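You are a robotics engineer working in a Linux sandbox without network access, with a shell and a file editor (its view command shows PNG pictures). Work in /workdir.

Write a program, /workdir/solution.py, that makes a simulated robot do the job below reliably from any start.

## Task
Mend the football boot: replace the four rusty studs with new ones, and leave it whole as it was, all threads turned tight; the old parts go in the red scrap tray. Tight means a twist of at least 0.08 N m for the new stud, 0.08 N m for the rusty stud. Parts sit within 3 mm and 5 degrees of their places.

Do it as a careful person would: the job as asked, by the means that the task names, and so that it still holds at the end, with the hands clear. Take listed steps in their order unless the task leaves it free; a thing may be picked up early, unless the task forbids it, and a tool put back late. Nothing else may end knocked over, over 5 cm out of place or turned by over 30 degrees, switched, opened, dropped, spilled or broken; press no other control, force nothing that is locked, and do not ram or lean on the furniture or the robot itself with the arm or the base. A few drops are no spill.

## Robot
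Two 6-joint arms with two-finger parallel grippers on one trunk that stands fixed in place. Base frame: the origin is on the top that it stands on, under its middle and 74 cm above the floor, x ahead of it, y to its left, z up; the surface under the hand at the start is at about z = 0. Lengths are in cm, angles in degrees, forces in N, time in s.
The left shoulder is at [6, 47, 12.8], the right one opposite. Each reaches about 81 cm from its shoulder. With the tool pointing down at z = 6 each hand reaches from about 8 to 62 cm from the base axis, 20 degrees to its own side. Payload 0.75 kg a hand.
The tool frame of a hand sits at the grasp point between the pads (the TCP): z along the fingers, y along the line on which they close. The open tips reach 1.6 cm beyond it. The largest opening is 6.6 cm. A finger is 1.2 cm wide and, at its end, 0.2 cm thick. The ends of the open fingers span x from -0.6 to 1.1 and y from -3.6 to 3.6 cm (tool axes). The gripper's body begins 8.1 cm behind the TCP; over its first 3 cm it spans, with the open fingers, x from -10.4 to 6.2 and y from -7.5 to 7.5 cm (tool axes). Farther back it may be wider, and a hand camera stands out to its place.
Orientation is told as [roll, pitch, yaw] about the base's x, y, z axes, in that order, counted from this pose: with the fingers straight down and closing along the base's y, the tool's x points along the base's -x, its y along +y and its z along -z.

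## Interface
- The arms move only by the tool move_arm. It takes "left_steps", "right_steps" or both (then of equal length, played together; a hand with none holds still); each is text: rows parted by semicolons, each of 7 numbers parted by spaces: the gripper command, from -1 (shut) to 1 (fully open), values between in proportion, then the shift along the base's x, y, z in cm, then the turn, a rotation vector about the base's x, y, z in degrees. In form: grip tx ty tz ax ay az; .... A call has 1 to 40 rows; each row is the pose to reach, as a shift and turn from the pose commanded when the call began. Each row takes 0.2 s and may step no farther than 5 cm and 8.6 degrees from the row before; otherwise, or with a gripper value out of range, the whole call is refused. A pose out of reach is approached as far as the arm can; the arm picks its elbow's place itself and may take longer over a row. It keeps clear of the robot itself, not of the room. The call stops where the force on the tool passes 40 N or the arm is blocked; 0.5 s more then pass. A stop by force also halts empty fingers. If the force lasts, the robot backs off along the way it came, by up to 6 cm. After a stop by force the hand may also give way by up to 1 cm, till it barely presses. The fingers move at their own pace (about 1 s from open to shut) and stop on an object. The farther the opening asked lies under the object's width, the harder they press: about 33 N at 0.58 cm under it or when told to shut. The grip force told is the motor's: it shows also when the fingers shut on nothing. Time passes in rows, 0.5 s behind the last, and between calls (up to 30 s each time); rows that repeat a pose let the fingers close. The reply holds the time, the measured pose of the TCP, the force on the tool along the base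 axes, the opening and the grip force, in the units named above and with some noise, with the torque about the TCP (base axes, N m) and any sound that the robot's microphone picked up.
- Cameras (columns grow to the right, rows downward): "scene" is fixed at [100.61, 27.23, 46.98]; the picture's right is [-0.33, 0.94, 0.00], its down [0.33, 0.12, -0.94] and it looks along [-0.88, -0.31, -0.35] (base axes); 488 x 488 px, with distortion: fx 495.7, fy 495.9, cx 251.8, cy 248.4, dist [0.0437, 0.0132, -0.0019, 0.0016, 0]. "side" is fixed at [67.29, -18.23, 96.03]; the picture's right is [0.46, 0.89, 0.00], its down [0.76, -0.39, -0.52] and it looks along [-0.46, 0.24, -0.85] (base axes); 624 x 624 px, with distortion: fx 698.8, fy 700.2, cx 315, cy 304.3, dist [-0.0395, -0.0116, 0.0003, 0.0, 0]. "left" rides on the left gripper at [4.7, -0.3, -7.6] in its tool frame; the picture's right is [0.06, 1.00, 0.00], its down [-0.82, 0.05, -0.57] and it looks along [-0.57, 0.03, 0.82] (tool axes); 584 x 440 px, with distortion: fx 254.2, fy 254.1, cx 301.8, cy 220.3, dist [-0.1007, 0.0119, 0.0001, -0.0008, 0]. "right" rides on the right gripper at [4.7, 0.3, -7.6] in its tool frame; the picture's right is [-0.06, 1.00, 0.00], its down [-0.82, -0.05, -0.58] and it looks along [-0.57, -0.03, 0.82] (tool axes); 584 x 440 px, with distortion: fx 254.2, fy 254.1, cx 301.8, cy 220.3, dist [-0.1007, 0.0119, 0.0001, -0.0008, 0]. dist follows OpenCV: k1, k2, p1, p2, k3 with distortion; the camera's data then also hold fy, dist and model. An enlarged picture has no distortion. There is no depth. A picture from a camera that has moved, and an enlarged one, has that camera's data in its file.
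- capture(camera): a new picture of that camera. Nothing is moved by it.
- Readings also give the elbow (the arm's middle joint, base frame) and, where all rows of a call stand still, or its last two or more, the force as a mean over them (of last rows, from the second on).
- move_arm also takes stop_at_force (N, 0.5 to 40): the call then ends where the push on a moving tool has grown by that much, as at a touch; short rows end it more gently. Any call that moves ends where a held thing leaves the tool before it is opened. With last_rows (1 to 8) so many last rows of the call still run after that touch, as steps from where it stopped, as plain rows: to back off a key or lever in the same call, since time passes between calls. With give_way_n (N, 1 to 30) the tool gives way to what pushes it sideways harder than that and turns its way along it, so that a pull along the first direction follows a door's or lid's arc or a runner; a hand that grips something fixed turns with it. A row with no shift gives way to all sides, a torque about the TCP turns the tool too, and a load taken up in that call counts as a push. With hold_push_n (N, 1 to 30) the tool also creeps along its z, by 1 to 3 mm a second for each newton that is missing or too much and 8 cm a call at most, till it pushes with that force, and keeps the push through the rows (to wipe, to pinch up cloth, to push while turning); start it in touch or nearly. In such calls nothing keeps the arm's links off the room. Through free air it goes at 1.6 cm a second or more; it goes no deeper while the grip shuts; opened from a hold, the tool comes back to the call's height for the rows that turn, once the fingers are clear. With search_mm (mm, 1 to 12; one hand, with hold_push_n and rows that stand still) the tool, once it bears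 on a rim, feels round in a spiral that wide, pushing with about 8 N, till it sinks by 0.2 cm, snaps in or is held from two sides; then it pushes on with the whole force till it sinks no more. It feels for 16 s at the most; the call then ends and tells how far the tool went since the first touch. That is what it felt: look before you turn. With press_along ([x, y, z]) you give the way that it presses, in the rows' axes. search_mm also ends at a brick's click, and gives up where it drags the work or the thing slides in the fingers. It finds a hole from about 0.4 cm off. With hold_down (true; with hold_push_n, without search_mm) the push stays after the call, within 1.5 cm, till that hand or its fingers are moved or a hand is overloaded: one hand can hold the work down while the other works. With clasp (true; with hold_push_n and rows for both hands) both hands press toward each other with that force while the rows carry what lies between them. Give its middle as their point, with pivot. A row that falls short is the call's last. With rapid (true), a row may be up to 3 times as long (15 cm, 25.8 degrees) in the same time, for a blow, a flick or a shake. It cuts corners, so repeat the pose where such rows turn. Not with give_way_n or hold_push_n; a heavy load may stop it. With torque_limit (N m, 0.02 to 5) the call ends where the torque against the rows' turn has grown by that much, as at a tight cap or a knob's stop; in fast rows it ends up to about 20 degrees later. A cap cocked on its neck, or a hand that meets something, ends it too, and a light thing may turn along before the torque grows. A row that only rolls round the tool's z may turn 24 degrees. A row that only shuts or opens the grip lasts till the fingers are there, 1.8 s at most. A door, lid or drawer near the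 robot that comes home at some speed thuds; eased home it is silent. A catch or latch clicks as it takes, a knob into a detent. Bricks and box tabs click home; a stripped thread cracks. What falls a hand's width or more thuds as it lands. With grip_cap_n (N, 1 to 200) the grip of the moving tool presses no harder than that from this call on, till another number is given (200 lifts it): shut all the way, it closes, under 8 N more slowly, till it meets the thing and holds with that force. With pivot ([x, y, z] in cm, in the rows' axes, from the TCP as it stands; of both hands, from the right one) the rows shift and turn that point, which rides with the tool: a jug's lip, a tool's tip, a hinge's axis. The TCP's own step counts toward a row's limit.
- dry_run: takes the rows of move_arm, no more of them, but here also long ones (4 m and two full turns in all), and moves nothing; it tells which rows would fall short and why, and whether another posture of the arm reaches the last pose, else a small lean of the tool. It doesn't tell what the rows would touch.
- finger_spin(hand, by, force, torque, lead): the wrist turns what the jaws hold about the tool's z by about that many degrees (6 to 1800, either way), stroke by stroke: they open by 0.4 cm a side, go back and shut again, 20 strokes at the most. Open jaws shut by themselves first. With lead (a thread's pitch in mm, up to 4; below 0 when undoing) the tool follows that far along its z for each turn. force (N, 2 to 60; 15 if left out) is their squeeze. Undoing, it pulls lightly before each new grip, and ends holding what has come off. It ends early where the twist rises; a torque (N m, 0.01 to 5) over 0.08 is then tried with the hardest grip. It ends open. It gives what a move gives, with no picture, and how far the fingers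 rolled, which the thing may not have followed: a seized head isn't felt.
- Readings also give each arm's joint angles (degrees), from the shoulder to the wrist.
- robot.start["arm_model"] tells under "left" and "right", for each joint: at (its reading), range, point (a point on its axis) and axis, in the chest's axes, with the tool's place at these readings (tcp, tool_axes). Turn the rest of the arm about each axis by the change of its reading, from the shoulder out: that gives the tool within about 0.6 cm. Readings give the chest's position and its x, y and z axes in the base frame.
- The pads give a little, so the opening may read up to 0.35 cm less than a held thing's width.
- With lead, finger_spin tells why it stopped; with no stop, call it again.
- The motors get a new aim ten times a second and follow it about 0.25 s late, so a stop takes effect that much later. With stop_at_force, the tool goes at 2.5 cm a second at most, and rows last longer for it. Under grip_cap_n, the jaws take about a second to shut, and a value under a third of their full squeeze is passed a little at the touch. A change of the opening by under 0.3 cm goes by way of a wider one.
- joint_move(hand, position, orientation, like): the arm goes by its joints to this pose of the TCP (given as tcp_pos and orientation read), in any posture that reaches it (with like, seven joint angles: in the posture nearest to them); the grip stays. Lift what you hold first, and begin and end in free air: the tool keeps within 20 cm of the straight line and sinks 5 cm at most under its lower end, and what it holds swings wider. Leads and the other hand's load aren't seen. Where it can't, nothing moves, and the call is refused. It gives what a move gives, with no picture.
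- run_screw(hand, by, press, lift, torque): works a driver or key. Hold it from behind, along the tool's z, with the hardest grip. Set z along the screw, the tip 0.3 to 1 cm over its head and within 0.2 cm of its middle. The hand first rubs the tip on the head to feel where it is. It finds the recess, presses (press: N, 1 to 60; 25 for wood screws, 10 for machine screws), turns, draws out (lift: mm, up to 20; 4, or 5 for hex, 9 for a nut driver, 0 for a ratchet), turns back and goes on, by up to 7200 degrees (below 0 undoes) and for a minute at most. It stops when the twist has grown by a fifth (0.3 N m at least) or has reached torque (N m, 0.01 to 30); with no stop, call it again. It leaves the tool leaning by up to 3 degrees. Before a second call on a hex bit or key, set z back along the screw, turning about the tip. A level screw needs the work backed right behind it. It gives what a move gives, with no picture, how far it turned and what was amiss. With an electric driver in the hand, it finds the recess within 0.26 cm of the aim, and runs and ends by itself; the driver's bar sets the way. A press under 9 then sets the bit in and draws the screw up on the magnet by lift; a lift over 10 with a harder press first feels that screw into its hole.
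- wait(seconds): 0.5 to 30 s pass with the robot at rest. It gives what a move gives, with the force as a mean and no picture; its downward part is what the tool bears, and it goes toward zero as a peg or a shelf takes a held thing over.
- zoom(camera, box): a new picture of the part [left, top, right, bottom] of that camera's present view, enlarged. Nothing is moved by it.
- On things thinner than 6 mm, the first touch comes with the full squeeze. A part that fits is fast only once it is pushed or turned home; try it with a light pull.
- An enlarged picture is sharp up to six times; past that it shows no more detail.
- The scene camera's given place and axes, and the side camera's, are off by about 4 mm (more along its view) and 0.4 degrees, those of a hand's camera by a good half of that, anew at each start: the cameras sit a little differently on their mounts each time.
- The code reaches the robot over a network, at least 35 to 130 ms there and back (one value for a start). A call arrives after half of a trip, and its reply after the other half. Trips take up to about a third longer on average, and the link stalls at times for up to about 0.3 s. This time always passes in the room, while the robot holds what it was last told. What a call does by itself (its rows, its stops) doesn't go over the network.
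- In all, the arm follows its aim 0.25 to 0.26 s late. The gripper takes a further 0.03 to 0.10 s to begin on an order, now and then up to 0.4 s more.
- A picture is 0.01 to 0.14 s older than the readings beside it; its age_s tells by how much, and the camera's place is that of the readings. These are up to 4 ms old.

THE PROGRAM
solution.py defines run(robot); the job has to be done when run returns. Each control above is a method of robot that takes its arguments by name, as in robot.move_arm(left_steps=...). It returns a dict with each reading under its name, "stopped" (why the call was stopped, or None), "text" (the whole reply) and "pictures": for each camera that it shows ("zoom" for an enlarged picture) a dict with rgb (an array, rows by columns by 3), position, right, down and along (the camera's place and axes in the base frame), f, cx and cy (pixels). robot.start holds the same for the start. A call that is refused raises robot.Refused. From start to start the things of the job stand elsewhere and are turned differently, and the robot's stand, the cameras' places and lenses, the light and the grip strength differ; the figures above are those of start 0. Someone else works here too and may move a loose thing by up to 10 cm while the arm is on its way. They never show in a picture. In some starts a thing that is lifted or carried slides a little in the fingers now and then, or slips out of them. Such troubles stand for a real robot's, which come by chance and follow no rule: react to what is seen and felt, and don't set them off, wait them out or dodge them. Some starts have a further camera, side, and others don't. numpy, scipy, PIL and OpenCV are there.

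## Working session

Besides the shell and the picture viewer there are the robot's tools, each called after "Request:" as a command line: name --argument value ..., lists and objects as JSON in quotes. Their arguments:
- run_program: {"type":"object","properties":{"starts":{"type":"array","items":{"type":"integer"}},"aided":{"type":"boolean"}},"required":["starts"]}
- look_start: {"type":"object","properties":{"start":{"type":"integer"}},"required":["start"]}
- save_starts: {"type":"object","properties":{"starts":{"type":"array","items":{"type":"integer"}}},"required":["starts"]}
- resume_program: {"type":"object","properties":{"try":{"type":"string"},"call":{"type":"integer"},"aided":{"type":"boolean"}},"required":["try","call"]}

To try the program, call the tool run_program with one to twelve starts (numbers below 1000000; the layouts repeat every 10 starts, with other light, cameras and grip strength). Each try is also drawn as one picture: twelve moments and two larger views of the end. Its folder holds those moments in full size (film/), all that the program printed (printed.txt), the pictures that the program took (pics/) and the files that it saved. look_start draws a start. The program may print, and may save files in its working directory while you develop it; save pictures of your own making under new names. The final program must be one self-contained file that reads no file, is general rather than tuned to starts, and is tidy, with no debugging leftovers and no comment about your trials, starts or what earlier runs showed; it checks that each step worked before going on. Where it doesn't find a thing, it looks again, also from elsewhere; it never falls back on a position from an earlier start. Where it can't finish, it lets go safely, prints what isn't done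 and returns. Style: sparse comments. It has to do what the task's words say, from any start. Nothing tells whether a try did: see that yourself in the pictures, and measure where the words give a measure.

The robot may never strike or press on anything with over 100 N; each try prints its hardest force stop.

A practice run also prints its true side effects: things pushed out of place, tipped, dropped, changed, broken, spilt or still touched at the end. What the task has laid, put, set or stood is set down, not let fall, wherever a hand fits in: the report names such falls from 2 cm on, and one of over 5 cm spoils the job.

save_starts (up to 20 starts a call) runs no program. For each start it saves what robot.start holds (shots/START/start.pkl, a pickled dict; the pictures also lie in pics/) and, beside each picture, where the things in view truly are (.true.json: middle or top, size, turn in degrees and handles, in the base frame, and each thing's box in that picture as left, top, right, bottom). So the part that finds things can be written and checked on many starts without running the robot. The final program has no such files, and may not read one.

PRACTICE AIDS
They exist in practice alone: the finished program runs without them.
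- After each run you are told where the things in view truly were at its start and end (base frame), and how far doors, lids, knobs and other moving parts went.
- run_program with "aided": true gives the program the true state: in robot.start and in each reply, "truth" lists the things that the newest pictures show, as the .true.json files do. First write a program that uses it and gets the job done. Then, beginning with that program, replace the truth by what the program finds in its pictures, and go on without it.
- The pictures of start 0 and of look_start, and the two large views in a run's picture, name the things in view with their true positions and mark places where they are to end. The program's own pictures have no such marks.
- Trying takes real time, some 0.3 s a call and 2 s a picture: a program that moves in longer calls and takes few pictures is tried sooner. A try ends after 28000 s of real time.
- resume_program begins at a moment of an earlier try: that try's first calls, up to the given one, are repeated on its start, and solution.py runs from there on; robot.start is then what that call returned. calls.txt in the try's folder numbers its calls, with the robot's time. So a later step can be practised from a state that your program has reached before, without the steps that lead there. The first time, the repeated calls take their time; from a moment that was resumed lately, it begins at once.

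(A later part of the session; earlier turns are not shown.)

View /workdir/v/m.png

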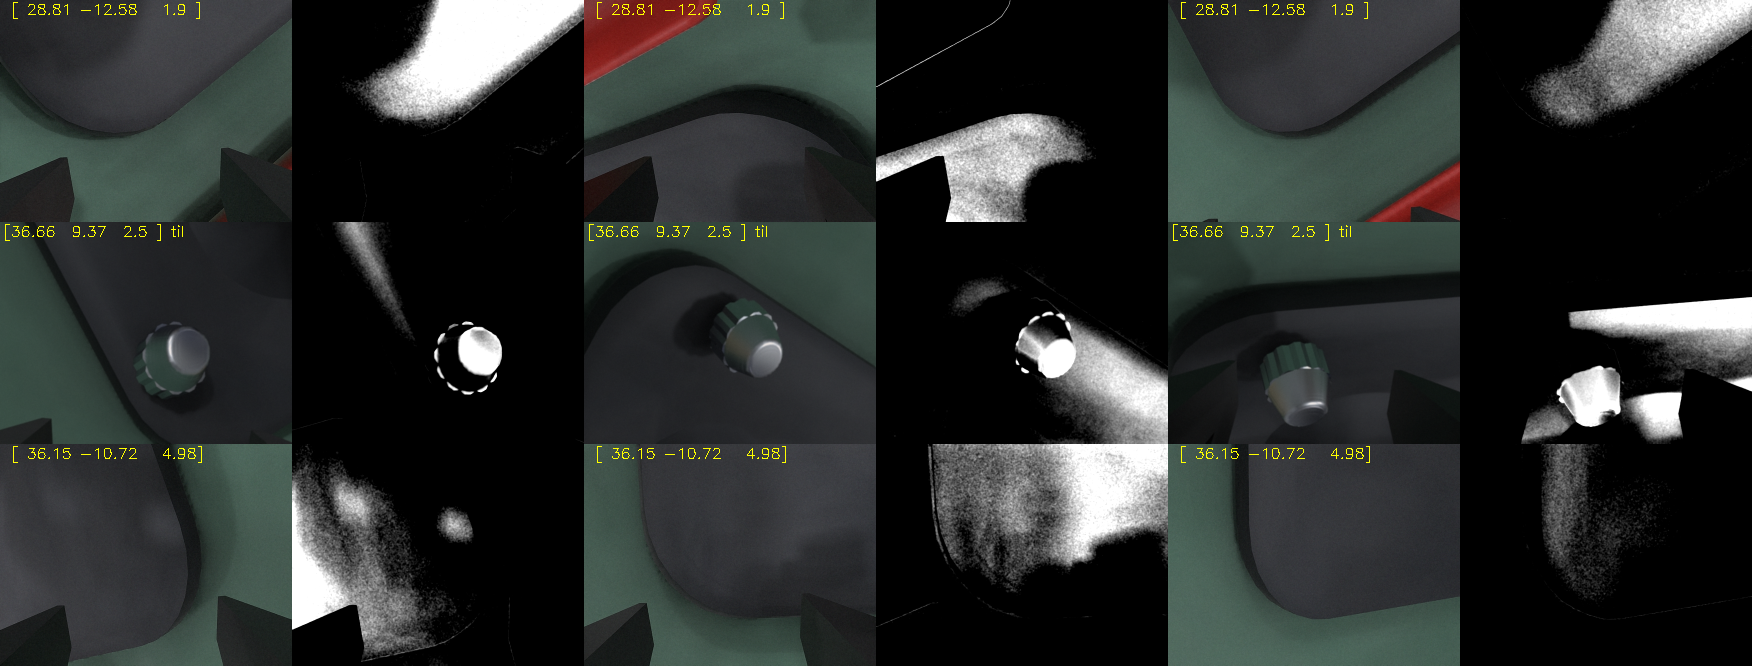

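```bash
cd /workdir && wc -l src/* && cat dev/mk.sh && cat src/a_geom.py src/b_arm.py
```

```text
  119 src/a_geom.py
  309 src/b_arm.py
  209 src/c_boot.py
  249 src/d_stud.py
  313 src/e_bench.py
  239 src/f_hands.py
  358 src/g_job.py
 1796 total
#!/bin/bash
# usage: mk.sh [extra dev files]  -> dev solution ; mk.sh final -> stripped
cd /workdir
if [ "$1" = final ]; then cat src/[a-z]_*.py | grep -v '# DEV$' > solution.py; else cat src/a_geom.py dev/devlog.py $(ls src/[b-z]_*.py) "$@" dev/tail.py > solution.py; fi
python3 -m py_compile solution.py && wc -l solution.py
"""Replaces the rusty studs of a football boot with new ones, using the two hand cameras."""
import collections
import contextlib
import itertools

import cv2
import numpy as np
from scipy import ndimage
from scipy.optimize import least_squares, linear_sum_assignment, minimize
from scipy.spatial.transform import Rotation

UP = np.array([0.0, 0.0, 1.0])
TOOL_DOWN = np.diag([-1.0, 1.0, -1.0])
TIP = 1.6


class Trouble(Exception):
    """A step did not work out."""


class OutOfReach(Trouble):
    """An arm has no posture for a step."""


class Bump(Trouble):
    """A move was stopped by a touch."""


def unit(v):
    v = np.asarray(v, float)
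    return v / np.maximum(np.linalg.norm(v, axis=-1, keepdims=True), 1e-9)


def turn(vector):
    return Rotation.from_rotvec(np.array(vector, float), degrees=True).as_matrix()


def turn_vector(R):
    return Rotation.from_matrix(R).as_rotvec(degrees=True)


def about(axis, degrees):
    """Rotation matrices about the base axis 0, 1 or 2."""
    a = np.radians(degrees)
    i, j = (axis + 1) % 3, (axis + 2) % 3
    R = np.zeros(np.shape(a) + (3, 3))
    R[..., axis, axis] = 1
    R[..., i, i] = R[..., j, j] = np.cos(a)
    R[..., j, i] = np.sin(a)
    R[..., i, j] = -np.sin(a)
    return R


def wrap(degrees):
    return (degrees + 180) % 360 - 180


def bearing(v):
    return np.degrees(np.arctan2(v[..., 1], v[..., 0]))


def grid(*values):
    """All combinations of the values, as one flat array for each of them."""
    return [a.ravel() for a in np.meshgrid(*values, indexing='ij')]


def tool_frame(heading, pitch=0.0):
    """Fingers down with the camera on the side of `heading`, then tipped so that the camera rises."""
    return about(2, heading) @ TOOL_DOWN @ about(1, pitch)


def lean_of(R):
    return np.degrees(np.arccos(np.clip(-R[..., 2, 2], -1, 1)))


class Chain:
    """Kinematics of one arm: waist, shoulder, elbow, forearm roll, wrist pitch, wrist roll."""
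    JOINTS = [0, 1, 3, 4, 5, 6]
    UPPER, FORE, HAND = np.array([5.955, 0.0, 30.0]), 30.0, 19.98

    def __init__(self, start, hand):
        model = start['arm_model'][hand]
        self.axes = Rotation.from_matrix(np.array(start['chest axes'], float).T).as_matrix()
        self.shoulder = np.array(start['chest position'], float) + self.axes @ model['point'][1]
        self.sign = np.array([np.sign(model['axis'][0][2]), 1, 1] * 2)[[0, 1, 2, 0, 1, 0]]
        self.limits = np.array(model['range'], float)[self.JOINTS]

    def links(self, q):
        a = np.asarray(q, float) * self.sign
        upper = self.axes @ about(2, a[..., 0]) @ about(1, a[..., 1])
        fore = upper @ about(1, a[..., 2])
        R = fore @ about(2, a[..., 3]) @ about(1, a[..., 4]) @ about(2, a[..., 5])
        elbow = self.shoulder + upper @ self.UPPER
        wrist = elbow + fore[..., 2] * self.FORE
        return elbow, wrist, wrist + R[..., 2] * self.HAND, R

    def pose(self, q):
        return self.links(q)[2:]

    def jacobian(self, q):
        p, R = self.pose(q + np.vstack([np.zeros(6), 0.01 * np.eye(6)]))
        return np.hstack([p[1:] - p[0], turn_vector(R[1:] @ R[0].T)]).T / 0.01

    def solve(self, p, R):
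        """Joint angles for poses; the elbow angle is NaN out of reach."""
        w = (p - R[..., 2] * self.HAND - self.shoulder) @ self.axes
        upper, kink = np.linalg.norm(self.UPPER), np.arctan2(self.UPPER[0], self.UPPER[2])
        c = ((w ** 2).sum(-1) - upper ** 2 - self.FORE ** 2) / (2 * upper * self.FORE)
        bend = np.arccos(np.clip(c, -1, 1))
        slope = np.arctan2(np.hypot(w[..., 0], w[..., 1]), w[..., 2])
        slope = slope - np.arctan2(self.FORE * np.sin(bend), upper + self.FORE * np.cos(bend))
        a = [np.degrees(x) for x in (np.arctan2(w[..., 1], w[..., 0]), slope - kink, bend + kink)]
        M = np.swapaxes(self.axes @ about(2, a[0]) @ about(1, a[1] + a[2]), -1, -2) @ R
        s = np.where(M[..., 0, 2] < 0, -1, 1)
        a += [np.degrees(x) for x in (np.arctan2(s * M[..., 1, 2], s * M[..., 0, 2]),
                                      s * np.arccos(np.clip(M[..., 2, 2], -1, 1)),
                                      np.arctan2(s * M[..., 2, 1], -s * M[..., 2, 0]))]
        a[2] = np.where(c > 1, np.nan, a[2])
        return np.stack(a, -1) * self.sign


PARK = np.array([12, -10, 75, 0, 115.0])


def block(x, y, z, step=2.4):
    sides = [np.linspace(a, b, int(np.ceil((b - a) / step)) + 1) for a, b in (x, y, z)]
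    points = np.array(list(itertools.product(*sides)))
    return points[sum(np.isin(points[:, i], s[[0, -1]]) for i, s in enumerate(sides)) > 0]


BODY = np.vstack([block((-3.8, 4.4), (-7.6, 7.6), (-11.3, -8.1), 3.2), block((5.5, 7.5), (-1, 1), (-9.6, -7.2)),
                  block((-11.8, -4), (-2.6, 2.6), (-15.5, -10.6), 5.2), block((-3.3, 3.3), (-3.3, 3.3), (-23, -14), 4.5)])


def finger_points(gap):
    points = []
    for d in (0, 0.7, 1.5, 2.4, 3.5, 4.8, 6.2, 8):
        half, thick = 0.6 + 0.4 * d if d < 7 else 2.3, min(0.2 + 0.36 * d, 2.2)
        points += [(x * half, s * (gap / 2 + t), TIP - d) for x in (-1, 0, 1) for s in (-1, 1) for t in (0, thick)]
    return np.array(points)


def box(xy, yaw, half_x, half_y, low, high):
    return np.array([xy[0], xy[1], (low + high) / 2, yaw, half_x, half_y, (high - low) / 2])


def box_distance(points, boxes):
    """Distance of each point to the nearest box; below zero inside."""
    nearest = np.full(points.shape[:-1], np.inf)
    for b in boxes:
        d = np.abs((points - b[:3]) @ about(2, b[3])) - b[4:]
        nearest = np.minimum(nearest, np.linalg.norm(np.maximum(d, 0), axis=-1) + np.minimum(d.max(-1), 0))
    return nearest


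class Arm:
    """One arm, with the corrections that turn its readings into true poses."""

    def __init__(self, robot, hand):
        self.robot, self.hand = robot, hand
        self.chain = Chain(robot.start, hand)
        self.errors = np.zeros(15)  # joint offsets, shift of the base, shift and turn of the camera
        self.gap_asked = 6.6
        self.read(robot.start)
        self.command, self.white, self.load = self.q, None, None
        self.lens = robot.start['pictures'][hand]
        p, R = self.chain.pose(np.array(robot.start['arm_model'][hand]['at'])[Chain.JOINTS])
        position, axes = picture_pose(self.lens)
        self.mount = R.T @ (position - p), R.T @ axes

    def read(self, reply):
        self.reply = reply
        self.gap = reply[self.hand + '_finger_gap']
        R = Rotation.from_euler('xyz', reply[self.hand + '_orientation'], degrees=True).as_matrix()
        q = np.array(reply[self.hand + '_joint angles'], float)[Chain.JOINTS]
        self.q = self.refine(q, reply[self.hand + '_tcp_pos'], R @ TOOL_DOWN, 0.04)
        self.p, self.R = self.pose(self.q)
        self.twist = -self.R[:, 2] @ reply[self.hand + '_torque']
        self.support = reply[self.hand + '_contact_force'][2]

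    def correct(self, errors):
        self.errors = errors
        self.p, self.R = self.pose(self.q)

    def refine(self, q, p, R, spread):
        """Sharpens rounded joint angles with a pose that was read with them."""
        p0, R0 = self.chain.pose(q)
        weight = np.repeat([1 / 0.015, 1 / 0.04], 3)
        A = np.vstack([self.chain.jacobian(q) * weight[:, None], np.eye(6) / spread])
        b = np.r_[np.r_[p - p0, turn_vector(R @ R0.T)] * weight, np.zeros(6)]
        return q + np.linalg.lstsq(A, b, rcond=None)[0]

    def pose(self, q, errors=None):
        errors = self.errors if errors is None else errors
        p, R = self.chain.pose(q + errors[:6])
        return p + errors[6:9], R

    def camera(self, q, errors=None):
        errors = self.errors if errors is None else errors
        p, R = self.pose(q, errors)
        return p + R @ (self.mount[0] + errors[9:12]), R @ turn(errors[12:]) @ self.mount[1]

    def solve(self, p, R):
        return self.chain.solve(p - self.errors[6:9], R) - self.errors[:6]

    def slack(self, q):
        """Degrees left to the joint limits, a stretched elbow or a straight wrist."""
        limits = self.chain.limits
        room = np.minimum(q - limits[:, 0], limits[:, 1] - q).min(-1) - 3
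        others = [q[..., 2] - 22, q[..., 4] - 12, 80 - np.abs(q[..., 3])]
        return np.nan_to_num(np.min([room] + others, axis=0), nan=-99)

    def clearance(self, q, boxes, gap=None):
        elbow, wrist, p, R = self.chain.links(q + self.errors[:6])
        fingers = finger_points(self.gap_asked if gap is None else gap)
        hand = p[..., None, :] + np.vstack([fingers, BODY]) @ np.swapaxes(R, -1, -2)
        fore = wrist[..., None, :] + np.linspace(0, 1, 9)[:, None] * (elbow - wrist)[..., None, :]
        back = elbow - self.chain.UPPER[0] * unit((wrist - self.chain.shoulder) * [1, 1, 0])
        points = np.concatenate([hand, fore, back[..., None, :]], -2) + self.errors[6:9]
        margin = np.repeat([0, 0.6, 4.5, 1], [len(fingers), len(BODY), 9, 1])
        return (np.minimum(box_distance(points, boxes), points[..., 2] + 0.3) - margin).min(-1)

    def lead(self, q):
        """How far a command must lead each joint to carry the arm's weight, and to overcome its friction."""
        elbow, wrist, p, _ = self.chain.links(q)
        out = unit((wrist - self.chain.shoulder) * [1, 1, 0])
        reach = ((elbow + wrist + p) / 3 - self.chain.shoulder) @ out
        weight = [0, -0.036 * reach, -0.013 * ((wrist + p) / 2 - elbow) @ out, 0, -0.01 * (p - wrist) @ out, 0]
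        return np.array(weight), np.array([0.18, 0.35 + 0.022 * reach, 0.45, 0.2, 0.25, 0.25])

    def jump(self, q):
        p, R = self.chain.pose(q)
        angles = Rotation.from_matrix(R @ TOOL_DOWN).as_euler('xyz', degrees=True)
        before = self.q  # DEV
        self.read(self.robot.joint_move(hand=self.hand, position=p.tolist(), orientation=angles.tolist(),
                                        like=np.insert(q, 2, 0).tolist()))
        LOG.append(('send', self.hand, before, q, self.q, self.reply['time_s'], self.reply['stopped'], self.reply[self.hand + '_contact_force']))  # DEV
        self.command = self.q if self.reply['stopped'] else q

    def rows(self, rows, goal, **options):
        text = '; '.join(' '.join(f'{x:.4f}' for x in (self.gap_asked / 3.3 - 1, *row)) for row in rows)
        try:
            self.read(self.robot.move_arm(**{self.hand + '_steps': text}, **options))
        except self.robot.Refused as refusal:
            raise Trouble(f'the {self.hand} arm refuses: {refusal}')
        LOG.append(('rows', self.hand, goal, self.gap_asked, self.q, self.reply['time_s'], self.reply['stopped'], self.gap, self.twist))  # DEV
        self.command = self.q if self.reply['stopped'] else goal
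        return self.reply['stopped']

    def follow(self, q):
        """Plays the straight way through the joints as rows, for the robot plans no way that tips a load."""
        count = int(np.abs(q - self.command) @ [2, 2, 1.7, 1, 1, 1] / 8.5) + 1
        for part in np.array_split(np.linspace(self.command, q, count + 1)[1:], count // 20 + 1):
            (p0, R0), (p, R) = self.chain.pose(self.command), self.chain.pose(part)
            if self.rows(np.hstack([p - p0, turn_vector(R @ R0.T)]), part[-1]):
                return

    def send(self, q):
        q = np.clip(q, self.chain.limits[:, 0] + 1, self.chain.limits[:, 1] - 1)
        try:
            self.jump(q)
        except self.robot.Refused:
            note('       refused', self.hand, self.q.round(0), q.round(0), self.gap)  # DEV
            self.follow(q)
            note('       followed', (self.q - q).round(1))  # DEV
        if self.reply['stopped']:
            note('       BUMP', self.reply['time_s'], self.q, self.p, self.reply['stopped'][:90])  # DEV
            raise Bump(f'the {self.hand} arm {self.reply["stopped"]}')

    def go(self, q):
        weight, friction = self.lead(q)
        self.send(q + weight + np.clip(2 * (q - self.q), -1, 1) * friction * 0.7)

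    def exits(self, q, boxes, room):
        """Postures on the way up from this one that are reached without coming nearer to anything."""
        p, R = self.pose(q)
        shifts = np.vstack([np.outer((5, 11, 18), way) for way in (UP, -R[:, 2], unit(UP - R[:, 2]))])
        raised = self.solve(p + shifts, R)
        raised[:, 5] = q[5] + wrap(raised[:, 5] - q[5])
        raised = np.vstack([q, raised[self.slack(raised) > -2]])
        raised = np.vstack([raised - np.array([0, lift, 0, 0, 0, 0]) for lift in (0, 12, 28)])
        return raised[self.clearance(np.linspace(q, raised, 8), boxes).min(0) >= room]

    def way(self, start, goal, boxes):
        """Postures that lead to the goal, rising at either end as far as that needs it; None if there are none."""
        ends = np.minimum(self.clearance(np.array([start, goal]), boxes) - 0.25, 2)
        swing = np.minimum(np.abs(goal - start)[:5].max() / 10, 2)

        def clear(a, b):
            part = np.linspace(0, 1, int(np.clip(np.abs(a - b).max() / 2, 8, 60)))
            wanted = np.minimum(ends[0] + 6 * part, ends[1] + 6 * (1 - part)).clip(max=max(swing, ends.min()))
            return (self.clearance(a + np.outer(part, b - a), boxes) >= wanted).all()

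        if clear(start, goal):
            return [goal]
        ways = itertools.product(self.exits(start, boxes, ends[0]), self.exits(goal, boxes, ends[1]))
        ways = sorted(ways, key=lambda way: np.abs(np.diff([start, *way, goal], axis=0))[:, :5].max(1).sum())
        return next(([*way, goal] for way in ways[:40] + ways[40::6] if clear(*way)), None)

    def travel(self, goal, boxes):
        way = self.way(self.q, goal, boxes)
        if way is None:
            hub = np.r_[PARK, goal[5]]
            out, back = self.way(self.q, np.r_[PARK, self.q[5]], boxes), self.way(hub, goal, boxes)
            note('       by hub', self.hand, self.q.round(0), goal.round(0), out is None, back is None)  # DEV
            if out is None or back is None:
                raise OutOfReach(f'no clear way for the {self.hand} arm')
            way = [*out, hub, *back]
        for before, q in zip([self.q, *way], way):
            if np.any(q != before):
                self.go(q)

    def settle(self, goal, across=0.06, height=0.1, angle=1.0, tries=8, push=0.8):
        """Works the tool against the joints' friction until it truly stands in the pose of this posture."""
        p, R = self.pose(goal)
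        scale = np.array([across, across, height, angle, angle, 3 * angle])
        last = np.zeros(6)
        for attempt in range(tries + 1):
            error = np.r_[p - self.p, turn_vector(R @ self.R.T)] / scale
            LOG.append(('settle', attempt, error * scale))  # DEV
            if attempt == tries or max(np.hypot(*error[:2]), abs(error[2]), np.linalg.norm(error[3:])) < 1:
                return np.linalg.norm(p - self.p)
            A = np.vstack([self.chain.jacobian(self.q + self.errors[:6]) / scale[:, None],
                           np.diag([0.3, 1.0, 0.5, 0.5, 0.3, 0.1])])
            step = np.linalg.lstsq(A, np.r_[error, np.zeros(6)], rcond=None)[0]
            push = np.where(step * last > 0.6 * last ** 2, push + 0.15, np.where(step * last < 0, 0.7, push))
            share = np.clip(step / [0.06, 0.12, 0.12, 0.15, 0.12, 0.6], -1, 1)
            weight, friction = self.lead(self.q)
            self.send(self.q + weight + step + share * friction * np.minimum(push, 1.5))
            last = step

    def creep(self, step, limit, force):
        """Feels its way up or down; whether it was held back with this force before going `limit` far."""
        start, R, stalls = self.p, self.R, 0
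        while abs(self.p[2] - start[2]) < limit:
            z = self.p[2]
            try:
                self.settle(self.solve(np.r_[start[:2], z + step * (1 + 0.6 * stalls)], R), tries=1, push=1.0)
            except Bump:
                return True
            stalls = stalls + 1 if (self.p[2] - z) / step < 0.25 else 0
            if stalls > 4 or (stalls and -self.support * np.sign(step) > force):
                return True
        return False

    def rest(self):
        """Centres the command in the friction, so that the arm does not creep."""
        self.go(self.q)

    def roll(self, angle, step=23.8, **options):
        """Turns the tool about its own axis, clockwise as seen from behind; returns why it stopped, if it did."""
        axis = self.chain.pose(self.command)[1][:, 2]
        turns = np.linspace(0, angle, int(abs(angle) / step) + 2)[1:]
        goal = self.command + np.r_[np.zeros(5), angle * self.chain.sign[5]]
        return self.rows(np.outer(turns, np.r_[0, 0, 0, axis]), goal, **options)

    def grip(self, gap):
        if gap != self.gap_asked:
            self.gap_asked = gap
            self.roll(0)

    def look(self, point=None, radius=None):
        """A picture from the hand's camera, enlarged round a point if one is given."""
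        if point is None:
            reply = self.robot.capture(camera=self.hand)
            picture = reply['pictures'][self.hand]
        else:
            whole = View(self.lens, self, self.q)
            size = np.array([whole.width, whole.height])
            half = np.clip(radius * whole.f[0] / np.linalg.norm(point - whole.p), 37, 200) * size / size[1]
            centre = np.clip(whole.project(point), half + 1, size - half - 1)
            frame = np.r_[centre - half, centre + half].round().astype(int).tolist()
            reply = self.robot.zoom(camera=self.hand, box=frame)
            picture = reply['pictures']['zoom']
        TRUTH[:] = reply.get('truth', [])  # DEV
        position, axes = picture_pose(picture)
        R = axes @ self.mount[1].T
        q = self.refine(self.q, position - R @ self.mount[0], R, 0.1)
        keep(self, picture, q)  # DEV
        return View(picture, self, q)


def picture_pose(picture):
    axes = np.array([picture['right'], picture['down'], picture['along']], float).T
    return np.array(picture['position'], float), Rotation.from_matrix(axes).as_matrix()


class View:
    """A hand camera's picture and the posture in which it was taken."""

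    def __init__(self, picture, arm, q):
        self.arm, self.q, self.gap = arm, q, arm.gap
        self.rgb = picture['rgb']
        self.height, self.width = self.rgb.shape[:2]
        self.f = np.array([picture['f'], picture.get('fy', picture['f'])], float)
        self.centre = np.array([picture['cx'], picture['cy']], float)
        self.dist = np.array(picture.get('dist', np.zeros(5)), float)
        self.place()

    def place(self, errors=None):
        self.p, self.R = self.arm.camera(self.q, errors)

    def distort(self, xy):
        k1, k2, p1, p2, k3 = self.dist
        x, y = xy[..., 0], xy[..., 1]
        r2 = np.minimum(x * x + y * y, 3.5)
        g = 1 + r2 * (k1 + r2 * (k2 + r2 * k3))
        return np.stack([x * g + 2 * p1 * x * y + p2 * (r2 + 2 * x * x),
                         y * g + p1 * (r2 + 2 * y * y) + 2 * p2 * x * y], -1)

    def project(self, points):
        d = (points - self.p) @ self.R
        return self.distort(d[..., :2] / np.maximum(d[..., 2:], 1e-2)) * self.f + self.centre

    def inside(self, uv, border=0):
        return ((uv >= border) & (uv < np.array([self.width, self.height]) - 1 - border)).all(-1)

    def rays(self, uv):
        """Directions of pixels, in the camera's axes."""
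        seen = (np.asarray(uv, float) - self.centre) / self.f
        xy = seen.copy()
        for _ in range(12):
            xy += seen - self.distort(xy)
        return np.concatenate([xy, np.ones_like(xy[..., :1])], -1)

    def on_level(self, uv, z):
        d = self.rays(uv) @ self.R.T
        return self.p + d * (z - self.p[2]) / np.minimum(d[..., 2:], -1e-3)
```

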